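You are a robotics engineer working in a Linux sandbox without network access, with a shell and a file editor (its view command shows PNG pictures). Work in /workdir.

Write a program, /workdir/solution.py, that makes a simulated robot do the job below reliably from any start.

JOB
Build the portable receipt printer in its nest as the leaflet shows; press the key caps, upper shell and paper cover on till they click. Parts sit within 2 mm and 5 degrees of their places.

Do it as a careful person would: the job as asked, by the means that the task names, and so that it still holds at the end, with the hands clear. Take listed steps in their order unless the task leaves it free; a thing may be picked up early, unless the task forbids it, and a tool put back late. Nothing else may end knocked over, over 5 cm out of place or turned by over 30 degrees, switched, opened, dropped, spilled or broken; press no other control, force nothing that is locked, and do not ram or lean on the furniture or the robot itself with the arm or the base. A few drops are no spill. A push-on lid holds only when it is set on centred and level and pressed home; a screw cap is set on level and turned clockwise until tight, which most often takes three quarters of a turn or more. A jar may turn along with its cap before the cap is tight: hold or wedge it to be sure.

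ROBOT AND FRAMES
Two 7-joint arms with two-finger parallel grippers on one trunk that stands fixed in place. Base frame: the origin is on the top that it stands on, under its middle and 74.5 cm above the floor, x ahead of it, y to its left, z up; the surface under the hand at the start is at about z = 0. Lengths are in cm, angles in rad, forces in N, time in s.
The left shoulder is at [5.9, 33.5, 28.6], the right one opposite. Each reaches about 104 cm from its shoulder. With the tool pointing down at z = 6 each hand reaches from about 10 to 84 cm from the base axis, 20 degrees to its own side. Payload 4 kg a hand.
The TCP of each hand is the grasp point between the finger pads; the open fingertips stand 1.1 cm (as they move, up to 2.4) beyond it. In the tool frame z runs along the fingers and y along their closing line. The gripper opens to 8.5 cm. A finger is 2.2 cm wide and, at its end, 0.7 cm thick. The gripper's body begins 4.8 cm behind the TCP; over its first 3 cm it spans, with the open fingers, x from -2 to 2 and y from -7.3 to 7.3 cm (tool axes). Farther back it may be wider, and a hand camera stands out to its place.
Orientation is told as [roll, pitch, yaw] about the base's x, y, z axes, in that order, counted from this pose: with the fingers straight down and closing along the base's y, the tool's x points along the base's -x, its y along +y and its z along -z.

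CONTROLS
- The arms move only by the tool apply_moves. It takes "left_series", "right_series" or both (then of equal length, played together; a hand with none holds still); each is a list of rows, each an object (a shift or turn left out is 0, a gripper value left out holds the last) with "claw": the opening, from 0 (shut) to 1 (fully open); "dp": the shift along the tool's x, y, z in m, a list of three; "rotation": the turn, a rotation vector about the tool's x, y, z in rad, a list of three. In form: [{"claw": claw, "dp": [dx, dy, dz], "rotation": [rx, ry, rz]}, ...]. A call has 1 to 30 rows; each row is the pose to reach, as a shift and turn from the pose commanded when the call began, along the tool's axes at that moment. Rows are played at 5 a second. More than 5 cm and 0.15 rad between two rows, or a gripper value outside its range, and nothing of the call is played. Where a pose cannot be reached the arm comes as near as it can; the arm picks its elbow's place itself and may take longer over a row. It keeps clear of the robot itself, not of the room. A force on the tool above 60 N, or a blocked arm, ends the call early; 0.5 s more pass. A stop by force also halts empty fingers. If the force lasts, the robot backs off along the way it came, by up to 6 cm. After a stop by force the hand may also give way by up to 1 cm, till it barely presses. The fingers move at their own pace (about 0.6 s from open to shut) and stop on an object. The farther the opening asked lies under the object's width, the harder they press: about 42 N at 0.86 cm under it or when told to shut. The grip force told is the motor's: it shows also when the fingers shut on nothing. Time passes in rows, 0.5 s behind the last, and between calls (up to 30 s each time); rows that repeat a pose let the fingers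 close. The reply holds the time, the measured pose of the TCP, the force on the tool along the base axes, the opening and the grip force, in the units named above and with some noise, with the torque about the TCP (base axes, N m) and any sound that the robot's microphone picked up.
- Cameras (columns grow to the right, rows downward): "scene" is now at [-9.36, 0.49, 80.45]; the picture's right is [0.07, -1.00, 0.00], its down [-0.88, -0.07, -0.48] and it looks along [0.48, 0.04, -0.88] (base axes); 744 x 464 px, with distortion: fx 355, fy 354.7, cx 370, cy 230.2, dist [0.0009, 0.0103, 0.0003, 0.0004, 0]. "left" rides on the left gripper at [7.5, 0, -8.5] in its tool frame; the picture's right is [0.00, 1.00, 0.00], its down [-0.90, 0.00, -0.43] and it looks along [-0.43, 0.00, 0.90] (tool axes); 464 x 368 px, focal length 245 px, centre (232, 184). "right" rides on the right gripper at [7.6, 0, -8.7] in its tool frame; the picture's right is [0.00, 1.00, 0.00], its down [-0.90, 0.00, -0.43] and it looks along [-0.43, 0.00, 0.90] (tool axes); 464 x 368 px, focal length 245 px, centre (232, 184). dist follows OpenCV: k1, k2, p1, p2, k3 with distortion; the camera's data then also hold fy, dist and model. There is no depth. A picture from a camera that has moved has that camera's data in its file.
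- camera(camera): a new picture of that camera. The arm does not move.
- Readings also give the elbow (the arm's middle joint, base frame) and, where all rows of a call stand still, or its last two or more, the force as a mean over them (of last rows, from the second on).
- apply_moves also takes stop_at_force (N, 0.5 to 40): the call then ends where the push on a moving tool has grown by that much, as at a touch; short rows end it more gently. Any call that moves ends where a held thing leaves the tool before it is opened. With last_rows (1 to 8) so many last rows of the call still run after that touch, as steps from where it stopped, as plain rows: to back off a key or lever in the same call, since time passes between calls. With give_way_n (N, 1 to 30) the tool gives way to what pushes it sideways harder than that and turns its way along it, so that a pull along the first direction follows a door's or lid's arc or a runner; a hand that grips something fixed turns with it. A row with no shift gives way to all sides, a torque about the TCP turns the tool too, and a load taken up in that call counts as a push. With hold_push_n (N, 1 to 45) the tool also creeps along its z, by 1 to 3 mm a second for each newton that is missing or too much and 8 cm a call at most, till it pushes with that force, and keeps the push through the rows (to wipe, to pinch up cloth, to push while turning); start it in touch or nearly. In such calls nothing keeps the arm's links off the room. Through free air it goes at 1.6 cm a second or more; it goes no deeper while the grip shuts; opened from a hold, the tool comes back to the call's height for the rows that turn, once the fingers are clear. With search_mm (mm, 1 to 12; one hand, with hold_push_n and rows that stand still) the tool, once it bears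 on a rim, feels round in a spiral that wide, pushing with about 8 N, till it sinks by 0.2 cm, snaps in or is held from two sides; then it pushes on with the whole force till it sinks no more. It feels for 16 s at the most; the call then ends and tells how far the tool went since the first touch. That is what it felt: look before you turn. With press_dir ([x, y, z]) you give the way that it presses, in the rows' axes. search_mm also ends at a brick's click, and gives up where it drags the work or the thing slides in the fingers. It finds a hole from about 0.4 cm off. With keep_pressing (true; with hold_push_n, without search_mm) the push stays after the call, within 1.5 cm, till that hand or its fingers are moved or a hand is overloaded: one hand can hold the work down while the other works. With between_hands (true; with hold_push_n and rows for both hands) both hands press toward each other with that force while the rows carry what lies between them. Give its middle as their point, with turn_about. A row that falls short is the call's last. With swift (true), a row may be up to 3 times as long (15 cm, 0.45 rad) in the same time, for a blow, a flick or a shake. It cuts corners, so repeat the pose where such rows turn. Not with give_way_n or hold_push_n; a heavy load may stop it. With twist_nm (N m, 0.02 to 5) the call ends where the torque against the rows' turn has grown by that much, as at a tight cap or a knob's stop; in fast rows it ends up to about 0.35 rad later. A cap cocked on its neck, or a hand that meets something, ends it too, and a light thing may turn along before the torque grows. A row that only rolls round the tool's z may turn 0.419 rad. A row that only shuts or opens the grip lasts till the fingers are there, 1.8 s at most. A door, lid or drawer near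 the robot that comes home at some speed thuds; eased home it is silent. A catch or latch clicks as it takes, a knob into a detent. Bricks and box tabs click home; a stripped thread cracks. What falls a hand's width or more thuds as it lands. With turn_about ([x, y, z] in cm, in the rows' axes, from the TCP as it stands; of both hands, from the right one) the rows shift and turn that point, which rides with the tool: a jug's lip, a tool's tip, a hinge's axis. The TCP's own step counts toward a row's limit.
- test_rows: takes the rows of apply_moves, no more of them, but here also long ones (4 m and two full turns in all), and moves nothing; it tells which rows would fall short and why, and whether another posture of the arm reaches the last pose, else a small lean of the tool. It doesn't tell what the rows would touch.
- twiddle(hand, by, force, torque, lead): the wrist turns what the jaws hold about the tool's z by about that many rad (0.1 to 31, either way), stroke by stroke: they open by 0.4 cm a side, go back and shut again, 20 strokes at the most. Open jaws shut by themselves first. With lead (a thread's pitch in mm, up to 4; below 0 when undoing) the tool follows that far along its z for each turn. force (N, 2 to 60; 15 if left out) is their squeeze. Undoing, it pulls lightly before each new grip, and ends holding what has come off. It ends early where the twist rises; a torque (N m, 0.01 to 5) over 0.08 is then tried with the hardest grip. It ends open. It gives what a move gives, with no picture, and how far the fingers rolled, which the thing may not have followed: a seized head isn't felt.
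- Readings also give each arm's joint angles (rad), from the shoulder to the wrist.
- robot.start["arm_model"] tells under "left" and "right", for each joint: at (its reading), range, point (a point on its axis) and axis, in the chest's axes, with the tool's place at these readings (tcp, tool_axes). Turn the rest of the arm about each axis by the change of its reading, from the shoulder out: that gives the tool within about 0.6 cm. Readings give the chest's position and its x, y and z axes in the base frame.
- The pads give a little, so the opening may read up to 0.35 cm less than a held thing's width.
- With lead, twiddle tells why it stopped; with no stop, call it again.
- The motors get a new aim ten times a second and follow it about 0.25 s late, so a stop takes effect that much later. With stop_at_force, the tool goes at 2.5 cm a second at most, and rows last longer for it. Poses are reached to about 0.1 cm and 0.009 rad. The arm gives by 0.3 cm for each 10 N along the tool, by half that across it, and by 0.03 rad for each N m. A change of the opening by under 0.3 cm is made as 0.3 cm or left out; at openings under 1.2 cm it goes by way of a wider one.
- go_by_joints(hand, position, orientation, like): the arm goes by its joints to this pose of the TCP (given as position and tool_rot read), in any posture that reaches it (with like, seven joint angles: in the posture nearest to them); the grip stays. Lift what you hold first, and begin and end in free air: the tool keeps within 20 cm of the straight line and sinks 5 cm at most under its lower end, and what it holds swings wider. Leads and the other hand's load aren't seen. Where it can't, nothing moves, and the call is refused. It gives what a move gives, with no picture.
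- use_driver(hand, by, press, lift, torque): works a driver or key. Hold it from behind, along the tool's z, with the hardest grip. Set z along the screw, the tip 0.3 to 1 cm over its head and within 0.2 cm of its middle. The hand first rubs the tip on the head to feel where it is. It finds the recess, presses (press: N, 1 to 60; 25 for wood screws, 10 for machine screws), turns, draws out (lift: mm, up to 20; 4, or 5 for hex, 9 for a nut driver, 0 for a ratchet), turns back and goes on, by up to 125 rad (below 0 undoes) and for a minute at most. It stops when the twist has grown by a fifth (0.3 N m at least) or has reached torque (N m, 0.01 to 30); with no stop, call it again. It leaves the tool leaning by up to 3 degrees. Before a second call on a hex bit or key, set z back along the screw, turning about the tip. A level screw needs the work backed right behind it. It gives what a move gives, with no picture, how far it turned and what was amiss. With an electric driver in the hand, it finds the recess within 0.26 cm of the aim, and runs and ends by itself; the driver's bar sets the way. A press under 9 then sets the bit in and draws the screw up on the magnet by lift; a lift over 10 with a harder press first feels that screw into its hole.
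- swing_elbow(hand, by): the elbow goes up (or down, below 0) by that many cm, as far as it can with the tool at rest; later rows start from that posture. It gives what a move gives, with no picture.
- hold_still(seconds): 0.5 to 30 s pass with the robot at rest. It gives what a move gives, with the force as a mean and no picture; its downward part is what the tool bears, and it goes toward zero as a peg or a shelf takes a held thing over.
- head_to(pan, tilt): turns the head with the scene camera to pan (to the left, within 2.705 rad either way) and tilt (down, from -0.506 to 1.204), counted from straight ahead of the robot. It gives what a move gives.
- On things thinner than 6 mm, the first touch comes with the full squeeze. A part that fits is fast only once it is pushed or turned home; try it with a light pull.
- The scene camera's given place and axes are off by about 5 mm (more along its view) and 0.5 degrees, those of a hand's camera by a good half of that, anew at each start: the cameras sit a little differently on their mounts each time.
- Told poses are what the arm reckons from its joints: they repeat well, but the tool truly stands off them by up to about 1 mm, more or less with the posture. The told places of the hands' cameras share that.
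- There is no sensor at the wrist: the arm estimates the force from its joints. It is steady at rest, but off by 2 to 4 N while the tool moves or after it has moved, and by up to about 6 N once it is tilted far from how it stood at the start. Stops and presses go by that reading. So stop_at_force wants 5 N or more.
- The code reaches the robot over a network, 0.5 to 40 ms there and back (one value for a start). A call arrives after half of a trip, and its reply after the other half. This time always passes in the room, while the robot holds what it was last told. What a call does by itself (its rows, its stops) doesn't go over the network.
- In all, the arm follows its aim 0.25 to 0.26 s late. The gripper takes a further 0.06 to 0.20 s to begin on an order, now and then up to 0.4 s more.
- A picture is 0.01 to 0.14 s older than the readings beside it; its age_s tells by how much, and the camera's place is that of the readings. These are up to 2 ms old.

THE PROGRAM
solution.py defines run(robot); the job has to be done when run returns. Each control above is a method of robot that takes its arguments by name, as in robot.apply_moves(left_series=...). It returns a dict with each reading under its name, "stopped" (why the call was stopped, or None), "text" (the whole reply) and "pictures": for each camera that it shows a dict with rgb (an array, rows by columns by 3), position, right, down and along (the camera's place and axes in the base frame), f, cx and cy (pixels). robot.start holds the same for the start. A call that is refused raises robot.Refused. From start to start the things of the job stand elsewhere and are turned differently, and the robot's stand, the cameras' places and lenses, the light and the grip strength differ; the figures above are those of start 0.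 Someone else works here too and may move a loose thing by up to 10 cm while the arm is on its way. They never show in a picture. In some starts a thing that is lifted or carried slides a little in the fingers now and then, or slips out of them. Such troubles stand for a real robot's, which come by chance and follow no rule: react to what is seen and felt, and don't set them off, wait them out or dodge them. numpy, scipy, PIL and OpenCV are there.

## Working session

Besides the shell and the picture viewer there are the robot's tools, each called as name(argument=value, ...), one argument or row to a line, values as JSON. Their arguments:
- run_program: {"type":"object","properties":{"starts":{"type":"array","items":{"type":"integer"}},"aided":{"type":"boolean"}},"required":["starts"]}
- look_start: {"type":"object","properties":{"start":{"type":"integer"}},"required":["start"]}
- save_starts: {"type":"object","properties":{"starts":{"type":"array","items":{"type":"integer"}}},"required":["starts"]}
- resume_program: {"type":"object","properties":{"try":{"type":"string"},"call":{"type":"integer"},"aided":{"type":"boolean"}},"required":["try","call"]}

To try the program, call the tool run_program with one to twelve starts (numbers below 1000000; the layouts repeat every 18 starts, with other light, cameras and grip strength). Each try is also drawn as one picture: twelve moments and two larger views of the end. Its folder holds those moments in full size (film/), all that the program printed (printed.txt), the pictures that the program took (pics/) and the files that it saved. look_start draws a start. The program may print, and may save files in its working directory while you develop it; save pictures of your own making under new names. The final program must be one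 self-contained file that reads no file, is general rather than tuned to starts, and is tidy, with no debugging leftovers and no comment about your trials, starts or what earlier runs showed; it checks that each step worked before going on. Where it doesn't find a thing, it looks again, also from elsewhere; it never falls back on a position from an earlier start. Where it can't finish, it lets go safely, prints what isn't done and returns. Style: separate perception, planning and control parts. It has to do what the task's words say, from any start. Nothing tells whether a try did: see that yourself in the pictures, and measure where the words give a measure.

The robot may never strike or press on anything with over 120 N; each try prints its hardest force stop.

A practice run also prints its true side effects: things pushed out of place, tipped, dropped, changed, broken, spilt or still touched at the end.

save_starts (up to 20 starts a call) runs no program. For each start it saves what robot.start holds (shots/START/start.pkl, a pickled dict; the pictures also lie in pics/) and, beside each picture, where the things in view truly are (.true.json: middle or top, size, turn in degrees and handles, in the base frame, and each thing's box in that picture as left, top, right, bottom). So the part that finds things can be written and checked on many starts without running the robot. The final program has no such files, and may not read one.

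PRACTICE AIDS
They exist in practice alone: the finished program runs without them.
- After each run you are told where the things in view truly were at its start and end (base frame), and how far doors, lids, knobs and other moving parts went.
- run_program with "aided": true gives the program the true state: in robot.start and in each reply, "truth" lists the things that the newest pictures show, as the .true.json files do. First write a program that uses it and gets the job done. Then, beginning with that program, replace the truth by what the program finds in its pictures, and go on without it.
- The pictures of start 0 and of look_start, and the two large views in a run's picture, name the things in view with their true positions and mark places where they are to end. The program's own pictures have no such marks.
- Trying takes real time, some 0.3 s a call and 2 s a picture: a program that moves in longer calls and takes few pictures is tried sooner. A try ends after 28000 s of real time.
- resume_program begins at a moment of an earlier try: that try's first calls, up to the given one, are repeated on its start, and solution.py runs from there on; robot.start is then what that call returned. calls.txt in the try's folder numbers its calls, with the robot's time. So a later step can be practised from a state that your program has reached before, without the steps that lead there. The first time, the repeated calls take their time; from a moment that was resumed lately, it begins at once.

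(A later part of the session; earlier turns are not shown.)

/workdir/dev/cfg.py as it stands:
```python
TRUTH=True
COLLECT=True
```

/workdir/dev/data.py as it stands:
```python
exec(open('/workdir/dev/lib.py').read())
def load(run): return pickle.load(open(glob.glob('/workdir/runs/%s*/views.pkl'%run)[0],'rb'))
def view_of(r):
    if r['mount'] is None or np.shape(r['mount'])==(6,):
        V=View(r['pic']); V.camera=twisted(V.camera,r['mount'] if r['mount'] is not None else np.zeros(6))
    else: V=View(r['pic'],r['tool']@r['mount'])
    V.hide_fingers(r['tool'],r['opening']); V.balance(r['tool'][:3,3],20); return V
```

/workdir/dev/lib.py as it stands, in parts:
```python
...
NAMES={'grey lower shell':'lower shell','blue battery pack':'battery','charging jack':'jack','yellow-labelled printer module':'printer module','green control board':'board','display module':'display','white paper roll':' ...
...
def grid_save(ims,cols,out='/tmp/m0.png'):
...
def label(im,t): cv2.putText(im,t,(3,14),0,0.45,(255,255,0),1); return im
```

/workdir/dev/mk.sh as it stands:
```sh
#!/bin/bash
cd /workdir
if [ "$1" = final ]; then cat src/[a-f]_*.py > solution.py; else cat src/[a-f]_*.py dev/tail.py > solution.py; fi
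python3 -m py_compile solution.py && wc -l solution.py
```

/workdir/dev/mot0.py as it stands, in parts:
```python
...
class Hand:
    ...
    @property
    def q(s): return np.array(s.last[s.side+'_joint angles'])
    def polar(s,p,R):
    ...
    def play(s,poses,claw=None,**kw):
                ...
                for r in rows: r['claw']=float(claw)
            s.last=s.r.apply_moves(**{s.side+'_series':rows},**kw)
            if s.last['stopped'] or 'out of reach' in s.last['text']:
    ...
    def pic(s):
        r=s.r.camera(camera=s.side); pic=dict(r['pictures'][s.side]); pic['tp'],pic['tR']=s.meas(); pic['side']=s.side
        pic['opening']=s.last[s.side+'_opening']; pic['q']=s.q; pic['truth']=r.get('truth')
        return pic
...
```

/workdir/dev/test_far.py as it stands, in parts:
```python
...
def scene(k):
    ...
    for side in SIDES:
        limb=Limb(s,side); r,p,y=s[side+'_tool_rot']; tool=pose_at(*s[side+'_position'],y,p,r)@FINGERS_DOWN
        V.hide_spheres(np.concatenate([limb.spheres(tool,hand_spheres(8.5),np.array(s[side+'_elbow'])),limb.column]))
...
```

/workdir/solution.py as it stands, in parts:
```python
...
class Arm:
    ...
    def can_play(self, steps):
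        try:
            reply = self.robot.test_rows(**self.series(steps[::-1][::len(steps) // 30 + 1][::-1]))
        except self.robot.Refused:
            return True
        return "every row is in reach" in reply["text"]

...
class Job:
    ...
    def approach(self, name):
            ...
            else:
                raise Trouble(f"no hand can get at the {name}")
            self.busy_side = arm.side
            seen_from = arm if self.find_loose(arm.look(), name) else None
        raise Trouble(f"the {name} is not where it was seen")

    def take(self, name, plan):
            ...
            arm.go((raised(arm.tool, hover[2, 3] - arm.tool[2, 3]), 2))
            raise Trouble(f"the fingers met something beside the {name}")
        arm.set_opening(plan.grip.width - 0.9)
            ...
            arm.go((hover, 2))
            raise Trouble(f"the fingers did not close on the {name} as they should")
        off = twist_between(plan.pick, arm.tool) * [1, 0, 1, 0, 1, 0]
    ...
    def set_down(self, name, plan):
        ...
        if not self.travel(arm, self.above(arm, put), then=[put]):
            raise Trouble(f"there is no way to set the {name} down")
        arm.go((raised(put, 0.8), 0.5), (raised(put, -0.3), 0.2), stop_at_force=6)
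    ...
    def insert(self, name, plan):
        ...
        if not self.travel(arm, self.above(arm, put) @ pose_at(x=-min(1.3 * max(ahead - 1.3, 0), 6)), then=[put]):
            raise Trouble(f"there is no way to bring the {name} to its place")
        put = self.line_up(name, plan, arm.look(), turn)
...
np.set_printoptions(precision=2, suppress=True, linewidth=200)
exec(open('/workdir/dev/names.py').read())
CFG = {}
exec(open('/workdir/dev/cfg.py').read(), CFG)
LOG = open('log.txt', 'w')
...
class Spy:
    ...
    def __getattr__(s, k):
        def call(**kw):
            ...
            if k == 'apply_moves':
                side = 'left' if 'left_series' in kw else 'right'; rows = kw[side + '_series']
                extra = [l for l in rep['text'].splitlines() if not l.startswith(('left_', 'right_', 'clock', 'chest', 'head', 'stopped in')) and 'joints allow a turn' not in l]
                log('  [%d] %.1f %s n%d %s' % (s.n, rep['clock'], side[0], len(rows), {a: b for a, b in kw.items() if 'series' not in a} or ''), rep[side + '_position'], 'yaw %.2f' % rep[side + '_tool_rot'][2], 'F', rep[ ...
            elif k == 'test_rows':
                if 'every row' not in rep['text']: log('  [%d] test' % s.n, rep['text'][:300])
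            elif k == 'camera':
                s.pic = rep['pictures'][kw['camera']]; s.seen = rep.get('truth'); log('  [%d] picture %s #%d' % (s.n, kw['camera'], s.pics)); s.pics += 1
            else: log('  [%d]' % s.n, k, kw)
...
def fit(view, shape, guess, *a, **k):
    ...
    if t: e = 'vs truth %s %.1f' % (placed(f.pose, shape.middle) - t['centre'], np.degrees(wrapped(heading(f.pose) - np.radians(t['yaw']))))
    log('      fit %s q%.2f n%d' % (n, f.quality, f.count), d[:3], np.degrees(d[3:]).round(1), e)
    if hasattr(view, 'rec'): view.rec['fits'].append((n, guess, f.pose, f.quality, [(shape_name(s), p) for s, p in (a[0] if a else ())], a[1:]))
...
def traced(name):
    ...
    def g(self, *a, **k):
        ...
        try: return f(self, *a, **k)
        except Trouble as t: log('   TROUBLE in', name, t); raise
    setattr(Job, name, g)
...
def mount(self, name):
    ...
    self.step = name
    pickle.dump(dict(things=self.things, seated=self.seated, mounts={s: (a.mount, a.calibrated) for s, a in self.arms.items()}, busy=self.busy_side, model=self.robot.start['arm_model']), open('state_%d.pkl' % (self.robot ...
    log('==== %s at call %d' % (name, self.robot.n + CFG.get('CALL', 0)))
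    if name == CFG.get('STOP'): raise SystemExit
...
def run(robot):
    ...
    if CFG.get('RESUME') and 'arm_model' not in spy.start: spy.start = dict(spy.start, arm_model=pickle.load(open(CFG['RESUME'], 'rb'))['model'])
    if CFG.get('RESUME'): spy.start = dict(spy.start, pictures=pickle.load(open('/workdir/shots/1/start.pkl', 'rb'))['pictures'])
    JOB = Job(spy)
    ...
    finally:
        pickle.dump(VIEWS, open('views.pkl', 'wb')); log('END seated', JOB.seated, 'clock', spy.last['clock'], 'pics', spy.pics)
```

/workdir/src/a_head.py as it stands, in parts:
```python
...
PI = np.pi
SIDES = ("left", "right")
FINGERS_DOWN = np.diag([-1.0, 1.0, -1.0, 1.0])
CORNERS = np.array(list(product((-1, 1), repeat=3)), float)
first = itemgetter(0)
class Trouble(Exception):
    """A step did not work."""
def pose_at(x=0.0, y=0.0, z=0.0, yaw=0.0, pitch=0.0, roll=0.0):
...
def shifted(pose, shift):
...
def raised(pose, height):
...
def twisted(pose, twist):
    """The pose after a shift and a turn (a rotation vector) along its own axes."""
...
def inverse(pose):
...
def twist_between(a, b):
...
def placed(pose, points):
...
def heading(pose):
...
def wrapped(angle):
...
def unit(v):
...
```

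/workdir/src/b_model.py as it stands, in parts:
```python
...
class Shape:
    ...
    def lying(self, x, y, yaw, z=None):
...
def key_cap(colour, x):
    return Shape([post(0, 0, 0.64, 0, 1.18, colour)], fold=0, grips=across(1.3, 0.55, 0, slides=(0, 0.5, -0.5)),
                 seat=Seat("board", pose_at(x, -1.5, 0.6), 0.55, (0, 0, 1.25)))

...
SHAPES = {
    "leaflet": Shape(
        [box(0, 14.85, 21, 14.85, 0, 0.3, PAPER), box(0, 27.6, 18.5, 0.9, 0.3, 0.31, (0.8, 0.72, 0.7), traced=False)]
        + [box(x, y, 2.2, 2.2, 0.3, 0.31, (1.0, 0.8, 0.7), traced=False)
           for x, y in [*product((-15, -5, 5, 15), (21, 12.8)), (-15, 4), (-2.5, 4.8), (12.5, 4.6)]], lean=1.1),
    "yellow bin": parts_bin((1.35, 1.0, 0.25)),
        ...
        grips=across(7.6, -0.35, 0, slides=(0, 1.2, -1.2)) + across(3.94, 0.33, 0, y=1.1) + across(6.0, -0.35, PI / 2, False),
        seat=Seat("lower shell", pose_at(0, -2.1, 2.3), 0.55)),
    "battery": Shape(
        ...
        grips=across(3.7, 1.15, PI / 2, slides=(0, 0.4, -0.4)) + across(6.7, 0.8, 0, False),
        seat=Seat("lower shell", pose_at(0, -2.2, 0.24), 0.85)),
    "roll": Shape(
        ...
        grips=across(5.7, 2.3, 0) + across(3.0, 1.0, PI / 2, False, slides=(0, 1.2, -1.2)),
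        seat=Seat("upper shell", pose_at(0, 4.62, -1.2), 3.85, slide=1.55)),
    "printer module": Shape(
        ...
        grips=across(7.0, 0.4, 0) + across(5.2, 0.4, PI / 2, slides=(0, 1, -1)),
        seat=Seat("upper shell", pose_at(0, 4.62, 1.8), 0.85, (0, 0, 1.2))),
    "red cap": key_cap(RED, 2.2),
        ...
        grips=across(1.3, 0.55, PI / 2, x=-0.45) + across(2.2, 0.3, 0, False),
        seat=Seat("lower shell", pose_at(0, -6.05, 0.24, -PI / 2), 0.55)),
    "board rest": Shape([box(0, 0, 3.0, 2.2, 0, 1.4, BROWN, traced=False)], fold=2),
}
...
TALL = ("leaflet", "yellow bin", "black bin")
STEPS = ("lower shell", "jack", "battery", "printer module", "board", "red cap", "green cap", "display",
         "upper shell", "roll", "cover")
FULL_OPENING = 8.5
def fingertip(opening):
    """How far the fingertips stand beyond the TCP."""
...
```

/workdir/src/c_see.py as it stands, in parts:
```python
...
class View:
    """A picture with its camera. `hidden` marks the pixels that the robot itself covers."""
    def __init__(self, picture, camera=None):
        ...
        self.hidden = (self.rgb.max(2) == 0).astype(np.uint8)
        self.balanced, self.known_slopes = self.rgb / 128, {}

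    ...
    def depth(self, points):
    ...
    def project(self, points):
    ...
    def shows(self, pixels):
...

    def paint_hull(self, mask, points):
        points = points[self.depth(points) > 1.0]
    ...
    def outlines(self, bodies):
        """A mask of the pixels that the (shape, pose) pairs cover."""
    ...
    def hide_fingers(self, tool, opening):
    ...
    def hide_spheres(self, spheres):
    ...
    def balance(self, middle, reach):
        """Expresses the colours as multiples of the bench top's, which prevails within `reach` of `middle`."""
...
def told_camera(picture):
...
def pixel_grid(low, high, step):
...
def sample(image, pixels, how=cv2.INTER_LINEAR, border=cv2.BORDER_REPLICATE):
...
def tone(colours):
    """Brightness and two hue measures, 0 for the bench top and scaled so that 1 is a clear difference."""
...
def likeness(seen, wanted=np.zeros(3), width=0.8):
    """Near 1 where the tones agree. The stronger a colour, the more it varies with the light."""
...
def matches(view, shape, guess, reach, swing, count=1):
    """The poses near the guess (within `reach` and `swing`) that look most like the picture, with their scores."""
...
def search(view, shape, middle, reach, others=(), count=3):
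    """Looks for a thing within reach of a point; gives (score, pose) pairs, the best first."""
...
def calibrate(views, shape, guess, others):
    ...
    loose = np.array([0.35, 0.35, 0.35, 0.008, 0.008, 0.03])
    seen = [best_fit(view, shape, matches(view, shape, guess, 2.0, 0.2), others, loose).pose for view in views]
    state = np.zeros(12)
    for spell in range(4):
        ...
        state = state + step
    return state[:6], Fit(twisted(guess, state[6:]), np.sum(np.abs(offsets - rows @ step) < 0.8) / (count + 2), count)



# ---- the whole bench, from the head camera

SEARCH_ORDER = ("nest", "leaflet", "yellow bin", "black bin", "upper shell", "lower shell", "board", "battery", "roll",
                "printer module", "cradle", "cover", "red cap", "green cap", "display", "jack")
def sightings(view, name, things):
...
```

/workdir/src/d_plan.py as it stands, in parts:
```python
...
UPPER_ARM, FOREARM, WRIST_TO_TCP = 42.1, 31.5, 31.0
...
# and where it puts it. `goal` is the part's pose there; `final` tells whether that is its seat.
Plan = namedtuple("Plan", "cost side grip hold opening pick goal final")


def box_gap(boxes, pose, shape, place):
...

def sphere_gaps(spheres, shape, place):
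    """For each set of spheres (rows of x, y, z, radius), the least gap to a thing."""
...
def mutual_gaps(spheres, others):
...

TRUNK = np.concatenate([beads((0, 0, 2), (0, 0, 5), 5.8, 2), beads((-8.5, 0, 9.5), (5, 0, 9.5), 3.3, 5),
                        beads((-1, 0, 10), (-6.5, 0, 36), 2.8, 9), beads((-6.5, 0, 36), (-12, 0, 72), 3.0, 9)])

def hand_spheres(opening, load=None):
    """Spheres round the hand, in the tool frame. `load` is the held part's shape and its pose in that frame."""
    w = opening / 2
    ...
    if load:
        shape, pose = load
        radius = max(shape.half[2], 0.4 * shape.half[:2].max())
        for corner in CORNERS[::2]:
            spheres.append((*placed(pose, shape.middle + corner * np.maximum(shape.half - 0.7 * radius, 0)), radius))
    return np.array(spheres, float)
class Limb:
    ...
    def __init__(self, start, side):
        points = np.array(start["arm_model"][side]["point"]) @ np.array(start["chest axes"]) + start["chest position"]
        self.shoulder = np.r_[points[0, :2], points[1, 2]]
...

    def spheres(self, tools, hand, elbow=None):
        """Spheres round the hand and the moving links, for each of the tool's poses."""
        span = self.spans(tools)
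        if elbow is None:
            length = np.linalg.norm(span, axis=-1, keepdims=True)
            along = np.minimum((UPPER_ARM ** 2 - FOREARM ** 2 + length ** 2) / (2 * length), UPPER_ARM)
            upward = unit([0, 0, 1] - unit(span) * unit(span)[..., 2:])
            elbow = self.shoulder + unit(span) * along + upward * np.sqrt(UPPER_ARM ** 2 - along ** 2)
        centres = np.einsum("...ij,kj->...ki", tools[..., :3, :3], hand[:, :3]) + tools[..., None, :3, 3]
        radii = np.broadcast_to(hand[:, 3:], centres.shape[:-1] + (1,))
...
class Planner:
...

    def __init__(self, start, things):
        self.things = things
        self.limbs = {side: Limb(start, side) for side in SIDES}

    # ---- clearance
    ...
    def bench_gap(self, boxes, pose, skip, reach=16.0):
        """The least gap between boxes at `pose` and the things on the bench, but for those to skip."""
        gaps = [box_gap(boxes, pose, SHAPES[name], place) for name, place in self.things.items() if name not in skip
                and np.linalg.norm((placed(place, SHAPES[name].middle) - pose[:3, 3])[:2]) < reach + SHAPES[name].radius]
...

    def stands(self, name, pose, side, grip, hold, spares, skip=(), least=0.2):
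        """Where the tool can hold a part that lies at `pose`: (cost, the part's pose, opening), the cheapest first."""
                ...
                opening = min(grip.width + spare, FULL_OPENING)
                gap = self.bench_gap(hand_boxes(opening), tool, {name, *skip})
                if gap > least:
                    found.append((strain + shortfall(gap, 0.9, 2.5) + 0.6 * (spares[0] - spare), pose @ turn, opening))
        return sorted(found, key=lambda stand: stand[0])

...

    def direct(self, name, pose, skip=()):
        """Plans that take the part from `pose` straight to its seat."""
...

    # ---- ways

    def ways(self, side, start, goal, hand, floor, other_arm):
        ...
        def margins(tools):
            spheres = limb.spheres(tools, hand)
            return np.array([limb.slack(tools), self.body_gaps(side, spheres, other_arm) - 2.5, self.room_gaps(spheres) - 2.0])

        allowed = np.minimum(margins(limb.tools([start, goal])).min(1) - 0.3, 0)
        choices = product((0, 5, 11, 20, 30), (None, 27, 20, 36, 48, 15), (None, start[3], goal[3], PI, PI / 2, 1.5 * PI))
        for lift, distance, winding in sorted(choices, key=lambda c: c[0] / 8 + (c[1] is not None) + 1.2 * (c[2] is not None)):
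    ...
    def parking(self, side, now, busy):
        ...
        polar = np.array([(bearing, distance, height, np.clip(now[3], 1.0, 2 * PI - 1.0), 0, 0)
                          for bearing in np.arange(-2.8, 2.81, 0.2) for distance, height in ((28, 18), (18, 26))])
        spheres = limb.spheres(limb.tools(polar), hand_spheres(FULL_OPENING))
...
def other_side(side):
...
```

```bash
cd /workdir; python3 - <<'F'
exec(open('/workdir/dev/data.py').read())
R=load('012_start12')
print(R[0]['truth'][0])
for i in (-8,-6,-4,-2,-1):
    r=R[i]; print(i,r['step'],r['load'] and r['load'][0])
    for t in r['truth']:
        if NAMES[t['name']] in r['seated']: print('   ',NAMES[t['name']],t['centre'],t.get('size'),t['yaw'],{k:v for k,v in t.items() if k not in('name','centre','size','yaw','box')})
print(R[-1]['things']['nest'][:3,3])
F
ls runs/012_start12; (bash dev/test_near.sh > /tmp/near.txt 2>&1 &)
```

```text
{'name': 'grey lower shell', 'centre': [29.0, 33.4, 1.4], 'size': [8.8, 15.0, 2.8], 'yaw': 0.0, 'tilt': 0, 'foot_top_z': [0.0, 2.8]}
-8 roll roll
    lower shell [31.8, 1.0, 2.2] [8.8, 15.0, 2.8] -90.0 {'tilt': 0, 'foot_top_z': [0.8, 3.6]}
    battery [29.7, 0.9, 2.0] [6.7, 3.7, 1.9] 90.0 {'tilt': 0, 'foot_top_z': [1.1, 3.0]}
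    jack [25.8, 1.0, 1.6] [2.2, 1.3, 1.1] -180.0 {'tilt': 0, 'foot_top_z': [1.1, 2.2]}
    printer module [36.0, 1.0, 2.7] [7.1, 5.6, 3.2] 90.0 {'tilt': 0, 'foot_top_z': [1.1, 4.3]}
    board [29.8, 0.9, 3.6] [7.6, 6.0, 1.1] -90.0 {'tilt': 0, 'foot_top_z': [3.1, 4.2]}
    display [30.9, 0.9, 3.9] [3.4, 2.0, 1.2] -90.0 {'tilt': 0, 'foot_top_z': [3.3, 4.5]}
    green cap [28.3, 3.1, 4.2] [1.3, 1.3, 1.2] -135.0 {'tilt': 0, 'foot_top_z': [3.6, 4.9]}
    red cap [28.3, -1.3, 4.2] [1.3, 1.3, 1.2] -89.0 {'tilt': 0, 'foot_top_z': [3.6, 4.9]}
    upper shell [32.2, 0.9, 4.2] [8.8, 15.0, 2.6] -90.0 {'tilt': 3, 'foot_top_z': [2.6, 5.9]}
-6 cover None
    lower shell [31.8, 1.0, 2.2] [8.8, 15.0, 2.8] -90.0 {'tilt': 0, 'foot_top_z': [0.8, 3.6]}
    battery [29.7, 0.9, 2.0] [6.7, 3.7, 1.9] 90.0 {'tilt': 0, 'foot_top_z': [1.1, 3.0]}
    jack [25.8, 1.0, 1.6] [2.2, 1.3, 1.1] -180.0 {'tilt': 0, 'foot_top_z': [1.1, 2.2]}
    printer module [36.0, 1.0, 2.7] [7.1, 5.6, 3.2] 90.0 {'tilt': 0, 'foot_top_z': [1.1, 4.3]}
    board [29.8, 0.9, 3.6] [7.6, 6.0, 1.1] -90.0 {'tilt': 0, 'foot_top_z': [3.1, 4.2]}
    display [30.9, 0.9, 3.9] [3.4, 2.0, 1.2] -90.0 {'tilt': 0, 'foot_top_z': [3.3, 4.5]}
    roll [36.7, 1.0, 2.9] [5.7, 3.0, 3.0] 90.0 {'tilt': 26, 'foot_top_z': [0.9, 5.0]}
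    green cap [28.3, 3.1, 4.2] [1.3, 1.3, 1.2] -135.0 {'tilt': 0, 'foot_top_z': [3.6, 4.9]}
    red cap [28.3, -1.3, 4.2] [1.3, 1.3, 1.2] -89.0 {'tilt': 0, 'foot_top_z': [3.6, 4.9]}
    upper shell [32.2, 0.9, 4.2] [8.8, 15.0, 2.6] -90.0 {'tilt': 3, 'foot_top_z': [2.6, 5.9]}
-4 cover None
    lower shell [31.8, 1.0, 2.2] [8.8, 15.0, 2.8] -90.0 {'tilt': 0, 'foot_top_z': [0.8, 3.6]}
    battery [29.7, 0.9, 2.0] [6.7, 3.7, 1.9] 90.0 {'tilt': 0, 'foot_top_z': [1.1, 3.0]}
    jack [25.8, 1.0, 1.6] [2.2, 1.3, 1.1] -180.0 {'tilt': 0, 'foot_top_z': [1.1, 2.2]}
    printer module [36.0, 1.0, 2.7] [7.1, 5.6, 3.2] 90.0 {'tilt': 0, 'foot_top_z': [1.1, 4.3]}
    board [29.8, 0.9, 3.6] [7.6, 6.0, 1.1] -90.0 {'tilt': 0, 'foot_top_z': [3.1, 4.2]}
    display [30.9, 0.9, 3.9] [3.4, 2.0, 1.2] -90.0 {'tilt': 0, 'foot_top_z': [3.3, 4.5]}
    roll [36.7, 1.0, 2.9] [5.7, 3.0, 3.0] 90.0 {'tilt': 26, 'foot_top_z': [0.9, 5.0]}
    green cap [28.3, 3.1, 4.2] [1.3, 1.3, 1.2] -135.0 {'tilt': 0, 'foot_top_z': [3.6, 4.9]}
    red cap [28.3, -1.3, 4.2] [1.3, 1.3, 1.2] -89.0 {'tilt': 0, 'foot_top_z': [3.6, 4.9]}
    upper shell [32.2, 0.9, 4.2] [8.8, 15.0, 2.6] -90.0 {'tilt': 3, 'foot_top_z': [2.6, 5.9]}
-2 cover cover
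    lower shell [31.8, 1.0, 2.2] [8.8, 15.0, 2.8] -90.0 {'tilt': 0, 'foot_top_z': [0.8, 3.6]}
    battery [29.7, 0.9, 2.0] [6.7, 3.7, 1.9] 90.0 {'tilt': 0, 'foot_top_z': [1.1, 3.0]}
    jack [25.8, 1.0, 1.6] [2.2, 1.3, 1.1] -180.0 {'tilt': 0, 'foot_top_z': [1.1, 2.2]}
    printer module [36.0, 1.0, 2.7] [7.1, 5.6, 3.2] 90.0 {'tilt': 0, 'foot_top_z': [1.1, 4.3]}
    board [29.8, 0.9, 3.6] [7.6, 6.0, 1.1] -90.0 {'tilt': 0, 'foot_top_z': [3.1, 4.2]}
    display [30.9, 0.9, 3.9] [3.4, 2.0, 1.2] -90.0 {'tilt': 0, 'foot_top_z': [3.3, 4.5]}
    roll [36.7, 1.0, 2.9] [5.7, 3.0, 3.0] 90.0 {'tilt': 26, 'foot_top_z': [0.9, 5.0]}
    green cap [28.3, 3.1, 4.2] [1.3, 1.3, 1.2] -135.0 {'tilt': 0, 'foot_top_z': [3.6, 4.9]}
    red cap [28.3, -1.3, 4.2] [1.3, 1.3, 1.2] -89.0 {'tilt': 0, 'foot_top_z': [3.6, 4.9]}
    upper shell [32.2, 0.9, 4.2] [8.8, 15.0, 2.6] -90.0 {'tilt': 3, 'foot_top_z': [2.6, 5.9]}
-1 cover None
    lower shell [31.8, 1.0, 2.2] [8.8, 15.0, 2.8] -90.0 {'tilt': 0, 'foot_top_z': [0.8, 3.6]}
    battery [29.6, 0.9, 2.0] [6.7, 3.7, 1.9] 90.0 {'tilt': 0, 'foot_top_z': [1.1, 3.0]}
    jack [25.7, 0.9, 1.6] [2.2, 1.3, 1.1] -180.0 {'tilt': 0, 'foot_top_z': [1.1, 2.2]}
    printer module [35.9, 1.0, 2.7] [7.1, 5.6, 3.2] 90.0 {'tilt': 0, 'foot_top_z': [1.1, 4.3]}
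    board [29.6, 0.9, 3.6] [7.6, 6.0, 1.1] -90.0 {'tilt': 0, 'foot_top_z': [3.1, 4.2]}
    display [30.8, 0.9, 3.9] [3.4, 2.0, 1.2] -90.0 {'tilt': 0, 'foot_top_z': [3.3, 4.5]}
    roll [36.6, 1.0, 2.9] [5.7, 3.0, 3.0] 90.0 {'tilt': 27, 'foot_top_z': [0.9, 5.0]}
    green cap [28.1, 3.1, 4.2] [1.3, 1.3, 1.2] -135.0 {'tilt': 0, 'foot_top_z': [3.6, 4.9]}
    red cap [28.1, -1.3, 4.2] [1.3, 1.3, 1.2] -89.0 {'tilt': 0, 'foot_top_z': [3.6, 4.9]}
    upper shell [32.6, 0.5, 4.3] [8.8, 15.0, 2.6] -87.0 {'tilt': 4, 'foot_top_z': [2.6, 6.1]}
    cover [36.5, 0.0, 6.0] [7.0, 5.2, 1.2] 90.0 {'tilt': 8, 'foot_top_z': [4.8, 7.1]}
[32.093  1.492  0.111]
calls.txt
film
film.png
log.txt
pics
printed.txt
solution.py
state_0.pkl
state_108.pkl
state_134.pkl
state_152.pkl
state_165.pkl
state_24.pkl
state_37.pkl
state_50.pkl
state_63.pkl
state_76.pkl
state_92.pkl
views.pkl
```

```bash
cd /workdir; cat > /tmp/t.py <<'F'
exec(open('/workdir/dev/lib.py').read())
ims=[]
MAST=np.concatenate([beads((0,0,1),(0,0,3),5.0,2),beads((-6.5,0,9.5),(4.5,0,9.5),2.8,5),beads((-1,0,12),(-6.5,0,36),2.4,12),beads((-6.5,0,36),(-10,0,60),1.7,14)])
for k in (0,5,7,9,11,13):
    s=pickle.load(open('shots/%d/start.pkl'%k,'rb')); V=View(s['pictures']['scene']); V.hide_spheres(MAST)
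    im=(255*(V.rgb/255)**0.7).astype(np.uint8); c,_=cv2.findContours(V.hidden,cv2.RETR_LIST,cv2.CHAIN_APPROX_NONE)
    im=cv2.resize(im,None,fx=2,fy=2); cv2.drawContours(im,[x*2 for x in c],-1,(255,0,255),1); ims.append(label(im[480:,500:1000].copy(),str(k)+str(np.round(V.eye,1))))
grid_save(ims,3)
F
python3 /tmp/t.py
```

```text
(no output)
```

View /tmp/m0.png

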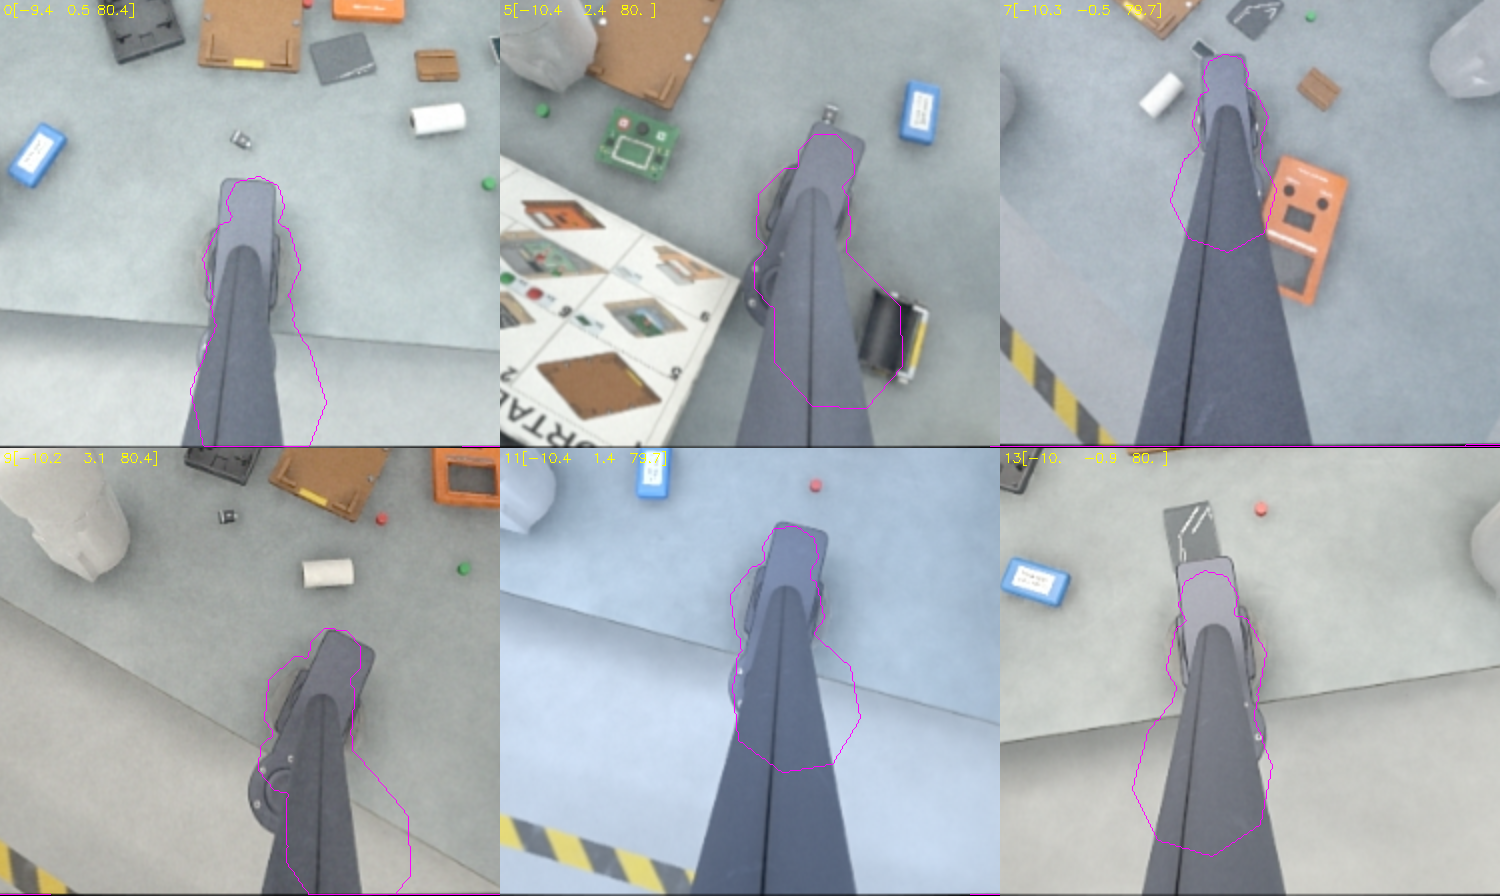

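```bash
cd /workdir; sed -i 's/^MAST=.*/MAST=np.concatenate([beads((0,0,1),(0,0,3),4.6,2),beads((-9,0,8.5),(4.5,0,9.5),2.8,7),beads((-1.5,0,12),(-15.5,0,62),2.3,30)])/' /tmp/t.py; sed -i 's/grid_save(ims,3)/grid_save([cv2.resize(i,None,fx=.7,fy=.7) for i in ims],3)/' /tmp/t.py; python3 /tmp/t.py; cat /tmp/near.txt
```

```text
(no output)
```

View /tmp/m0.png

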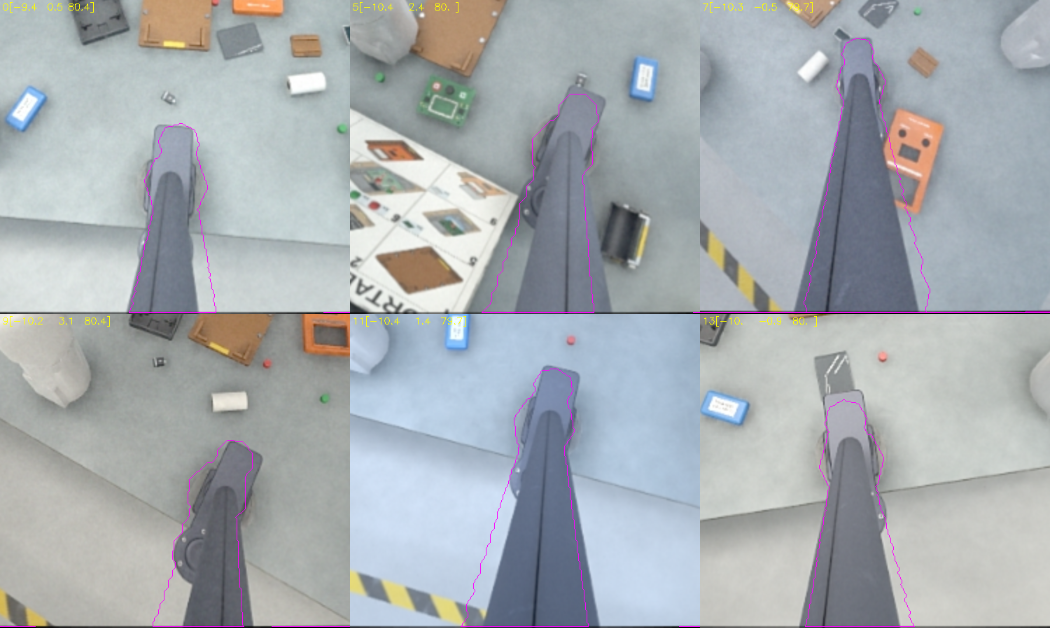

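```bash
cd /workdir; cat /tmp/near.txt; cp -r src /tmp/src_bak1; python3 - <<'F'
import re
p='src/d_plan.py'; s=open(p).read()
def rep(a,b):
    global s
    assert s.count(a)==1,(s.count(a),a)
    s=s.replace(a,b)
rep('''TRUNK = np.concatenate([beads((0, 0, 2), (0, 0, 5), 5.8, 2), beads((-8.5, 0, 9.5), (5, 0, 9.5), 3.3, 5),
                        beads((-1, 0, 10), (-6.5, 0, 36), 2.8, 9), beads((-6.5, 0, 36), (-12, 0, 72), 3.0, 9)])''',
'''TRUNK = np.concatenate([beads((-10, 0, 1), (0, 0, 2.5), 4.8, 3), beads((-9, 0, 8.5), (4.8, 0, 9.5), 3.0, 7),
                        beads((-1.5, 0, 12), (-15, 0, 62), 2.3, 20)])''')
rep('''`load` is the held part's shape and its pose in that frame."""''','''"""''')
s=s.replace('in the tool frame. """','in the tool frame, and round its load."""')
rep('''        shape, pose = load
        radius''','''        shape = SHAPES[load.name]
        radius''')
rep("placed(pose, shape.middle + corner * np.maximum","placed(load.pose, shape.middle + corner * np.maximum")
rep('''Plan = namedtuple("Plan", "cost side grip hold opening pick goal final")''','''Plan = namedtuple("Plan", "cost side grip hold opening pick goal final")
# A part in the hand, with its pose in the tool frame.
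Load = namedtuple("Load", "name pose grip")''')
rep('''def sphere_gaps(''','''def thing_gap(name, pose, other, place):
    return box_gap((SHAPES[name].centres, SHAPES[name].halves), pose, SHAPES[other], place)


def sphere_gaps(''')
rep('''    def spheres(self, tools, hand, elbow=None):
        """Spheres round the hand and the moving links, for each of the tool's poses."""
        span = self.spans(tools)
        if elbow is None:
            length = np.linalg.norm(span, axis=-1, keepdims=True)
            along = np.minimum((UPPER_ARM ** 2 - FOREARM ** 2 + length ** 2) / (2 * length), UPPER_ARM)
            upward = unit([0, 0, 1] - unit(span) * unit(span)[..., 2:])
            elbow = self.shoulder + unit(span) * along + upward * np.sqrt(UPPER_ARM ** 2 - along ** 2)
''','''    def elbows(self, tools):
        span = self.spans(tools)
        length = np.linalg.norm(span, axis=-1, keepdims=True)
        along = np.minimum((UPPER_ARM ** 2 - FOREARM ** 2 + length ** 2) / (2 * length), UPPER_ARM)
        upward = unit([0, 0, 1] - unit(span) * unit(span)[..., 2:])
        return self.shoulder + unit(span) * along + upward * np.sqrt(UPPER_ARM ** 2 - along ** 2)

    def lean(self, tools):
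        """How far the elbow is ahead of the shoulder. With the upper arm upright, the joints may wind up."""
        return ((self.elbows(tools) - self.shoulder)[..., :2] * unit(self.spans(tools)[..., :2])).sum(-1)

    def spheres(self, tools, hand, elbow=None):
        """Spheres round the hand and the moving links, for each of the tool's poses."""
        span, elbow = self.spans(tools), self.elbows(tools) if elbow is None else elbow
''')
rep('''    def __init__(self, start, things):
        self.things = things
        self.limbs = {side: Limb(start, side) for side in SIDES}
''','''    def __init__(self, start, things):
        self.things = things
        self.limbs = {side: Limb(start, side) for side in SIDES}
''')
i=s.index('    def direct('); j=s.index('    # ---- ways')
s=s[:i]+'''    def picks(self, name, pose, side, grip, hold):
        """Where the tool can take a part. Inside the printer the fingers have little room."""
        found = self.stands(name, pose, side, grip, hold, (1.8, 1.0))
        if not found and np.linalg.norm(pose[:2, 3] - self.things["nest"][:2, 3]) < 7:
            return self.stands(name, pose, side, grip, hold, (0.6,), -0.2)
        return found

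    def swing(self, side, tool, other_tool):
        return abs(self.limbs[side].polar(tool)[3] - self.limbs[side].polar(other_tool)[3])

    def direct(self, name, pose):
        """Plans that take the part from `pose` straight to its seat."""
        plans = []
        for side, (cost, grip, hold) in product(SIDES, self.holds(name)):
            picks = self.picks(name, pose, side, grip, hold) if grip.fitting else []
            puts = self.stands(name, self.seat_of(name), side, grip, hold, (0.5,), -0.1) if picks else []
            for (pick_cost, part, opening), (put_cost, goal, _) in product(picks[:12], puts[:8]):
                total = cost + pick_cost + put_cost + 0.15 * self.swing(side, part @ hold, goal @ hold)
                plans.append(Plan(total, side, grip, hold, opening, part @ hold, goal, True))
        return plans

    def free_spots(self, name, is_bare):
        """Places on the bare bench with room for the part and the fingers, the nearest to the nest first."""
        nest, radius = self.things["nest"][:3, 3], SHAPES[name].radius
        points = np.c_[pixel_grid((-42, -42), (43, 43), 3).reshape(-1, 2) + nest[:2], np.zeros(29 ** 2)]
        spheres = np.c_[points, np.full(len(points), radius)][:, None]
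        gaps = np.min([sphere_gaps(spheres, SHAPES[n], pose) for n, pose in self.things.items() if n != name]
                      + [mutual_gaps(spheres, np.concatenate([TRUNK, *(limb.column for limb in self.limbs.values())])) - 5,
                         self.room_gaps(spheres + [0, 0, 0, 6])], axis=0)
        nearest = np.min([np.linalg.norm(points - limb.shoulder * [1, 1, 0], axis=1) for limb in self.limbs.values()], axis=0)
        spots = []
        for k in np.argsort(shortfall(gaps, 5, 60) + np.linalg.norm(points - nest, axis=1) + 20 * (nearest < 27)):
            if gaps[k] > 1.5 and all(np.linalg.norm(points[k] - spot) > 6 for spot in spots) and is_bare(points[k], radius + 1):
                spots.append(points[k])
        return spots[:10]

    def stops(self, name, is_bare, due):
        """Poses for a part on the bench, each with its cost. One that is due must be able to go on to its seat."""
        shape = SHAPES[name]
        for rank, spot in enumerate(self.free_spots(name, is_bare)):
            for yaw in np.arange(0, 2 * PI / shape.fold, PI / 4) if shape.fold else [0.0]:
                pose = shape.lying(*spot[:2], yaw, 0.0)
                onward = min((plan.cost for plan in self.direct(name, pose)), default=np.inf) if due else 0.0
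                if np.isfinite(onward):
                    yield onward + 0.2 * rank, pose

    def via_bench(self, name, picks, is_bare, due):
        """Completes plans that end with the part in the hand: it is set down at a handy place."""
        plans = []
        for onward, stop in self.stops(name, is_bare, due) if picks else ():
            for plan in picks:
                for put_cost, goal, _ in self.stands(name, stop, plan.side, plan.grip, plan.hold, (1.0,))[:2]:
                    swing = self.swing(plan.side, plan.pick, goal @ plan.hold)
                    plans.append(plan._replace(cost=plan.cost + put_cost + onward + 0.15 * swing, goal=goal))
            if len(plans) > 24 * len(picks):
                break
        return plans

    def staged(self, name, is_bare, due):
        """Plans that take the part by any grip, if need be with the tool tilted, and set it down at a handier place."""
        picks = [Plan(cost + stand[0], side, grip, hold, stand[2], stand[1] @ hold, None, False)
                 for side, (cost, grip, hold) in product(SIDES, self.holds(name, (0.0, 0.25, -0.25, 0.5, -0.5)))
                 for stand in self.picks(name, self.things[name], side, grip, hold)[:4]]
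        return self.via_bench(name, sorted(picks, key=first)[:8], is_bare, due)

    def neighbours(self, name, loose):
        """The loose parts with their gaps to this one or to its seat, the closest first."""
        gaps = [(min(thing_gap(name, pose, other, self.things[other]) for pose in (self.things[name], self.seat_of(name))), other)
                for other in loose if other != name]
        return sorted(gaps)

    # ---- viewpoints

    def viewpoints(self, side, point, height, winding):
        """Tool poses from which the hand's camera sees a point of the bench, with their costs; best near `winding`."""
        found = []
        for yaw, offset in product(np.arange(12) * PI / 6, (0.0, -6.0, 4.0, -10.0)):
            tool = pose_at(*point[:2], height, yaw) @ FINGERS_DOWN @ pose_at(x=offset)
            limb = self.limbs[side]
            room = self.room_gaps(limb.spheres(tool, hand_spheres(FULL_OPENING)))
            cost = (self.strain(side, tool, FULL_OPENING) + shortfall(room, 6, 6) + shortfall(limb.lean(tool), 9, 4)
                    + 0.25 * abs(offset) + abs(limb.polar(tool)[3] - winding))
            if np.isfinite(cost) and room > 1.5:
                found.append((cost, tool))
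        return sorted(found, key=first)

    def sweep(self, point):
        """Points all over the work area, the nearest to the given one first."""
        points = np.c_[pixel_grid((-45, -45), (46, 46), 15).reshape(-1, 2), np.zeros(49)]
        points = placed(self.things["nest"], points[np.linalg.norm(points, axis=1) < 51])
        points = points[self.room_gaps(np.c_[points, np.ones(len(points))][:, None]) > 2]
        return points[np.argsort(np.linalg.norm(points - point, axis=1))]

'''+s[j:]
rep("def stands(self, name, pose, side, grip, hold, spares, skip=(), least=0.2):","def stands(self, name, pose, side, grip, hold, spares, least=0.2):")
rep("tool, {name, *skip})","tool, name)")
rep('''but for those to skip."""
        gaps = [box_gap(boxes, pose, SHAPES[name], place) for name, place in self.things.items() if name not in skip''','''but for the one to skip."""
        gaps = [box_gap(boxes, pose, SHAPES[name], place) for name, place in self.things.items() if name != skip''')
rep("return sorted(found, key=lambda stand: stand[0])","return sorted(found, key=first)")
rep("return np.array([limb.slack(tools), self.body_gaps(side, spheres, other_arm) - 2.5, self.room_gaps(spheres) - 2.0])",
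    "return np.array([limb.slack(tools), limb.lean(tools) - 7, self.body_gaps(side, spheres, other_arm) - 3.0,\n                             self.room_gaps(spheres) - 2.0])")
rep("(None, 27, 20, 36, 48, 15)","(None, 29, 23, 36, 48, 58)")
rep("((28, 18), (18, 26))","((32, 13), (24, 10.5), (40, 24))")
open(p,'w').write(s)

p='src/b_model.py'; s=open(p).read()
rep('pose_at(0, 4.62, 1.8), 0.85, (0, 0, 1.2))','pose_at(0, 4.64, 1.95), 0.7, (0, 0, 1.17))')
rep('pose_at(0, 4.62, -1.2), 3.85','pose_at(0, 4.64, -1.2), 3.85')
rep('pose_at(0, -2.1, 2.3), 0.55','pose_at(0, -2.1, 2.25), 0.6')
rep('pose_at(x, -1.5, 0.6), 0.55, (0, 0, 1.25)','pose_at(x, -1.5, 0.57), 0.55, (0, 0, 1.18)')
rep('pose_at(0, -6.05, 0.24, -PI / 2)','pose_at(0, -6.02, 0.24, -PI / 2)')
rep('pose_at(0, -2.2, 0.24), 0.85','pose_at(0, -2.18, 0.24), 0.85')
open(p,'w').write(s)

p='src/c_see.py'; s=open(p).read()
rep('''    seen = [best_fit(view, shape, matches(view, shape, guess, 2.0, 0.2), others, loose).pose for view in views]
''','''    guess = best_fit(views[0], shape, matches(views[0], shape, guess, 2.5, PI, 3), others, loose).pose
    guess = shape.lying(*guess[:2, 3], heading(guess), min(shape.rests, key=lambda rest: abs(rest - guess[2, 3])))
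    seen = [best_fit(view, shape, matches(view, shape, guess, 1.5, 0.2), others, loose).pose for view in views]
''')
rep('''(count + 2), count)



''','''(count + 2), count)


''')
rep('''    def paint_hull(''','''    def share(self, shape, pose):
        """How much of a thing is in the picture."""
        return self.shows(self.project(placed(pose, shape.middle + np.r_[CORNERS, CORNERS / 2] * shape.half))).mean()

    def is_bare(self, point, radius):
        """Whether the picture shows nothing but the bench top around a point."""
        ring = np.array([[np.cos(a), np.sin(a), 0] for a in np.arange(12) * PI / 6])
        pixels = self.project(point + radius * np.concatenate([ring, 0.65 * ring, 0.3 * ring]))
        return self.shows(pixels).all() and likeness(tone(sample(self.balanced, pixels)), width=1.0).min() > 0.35

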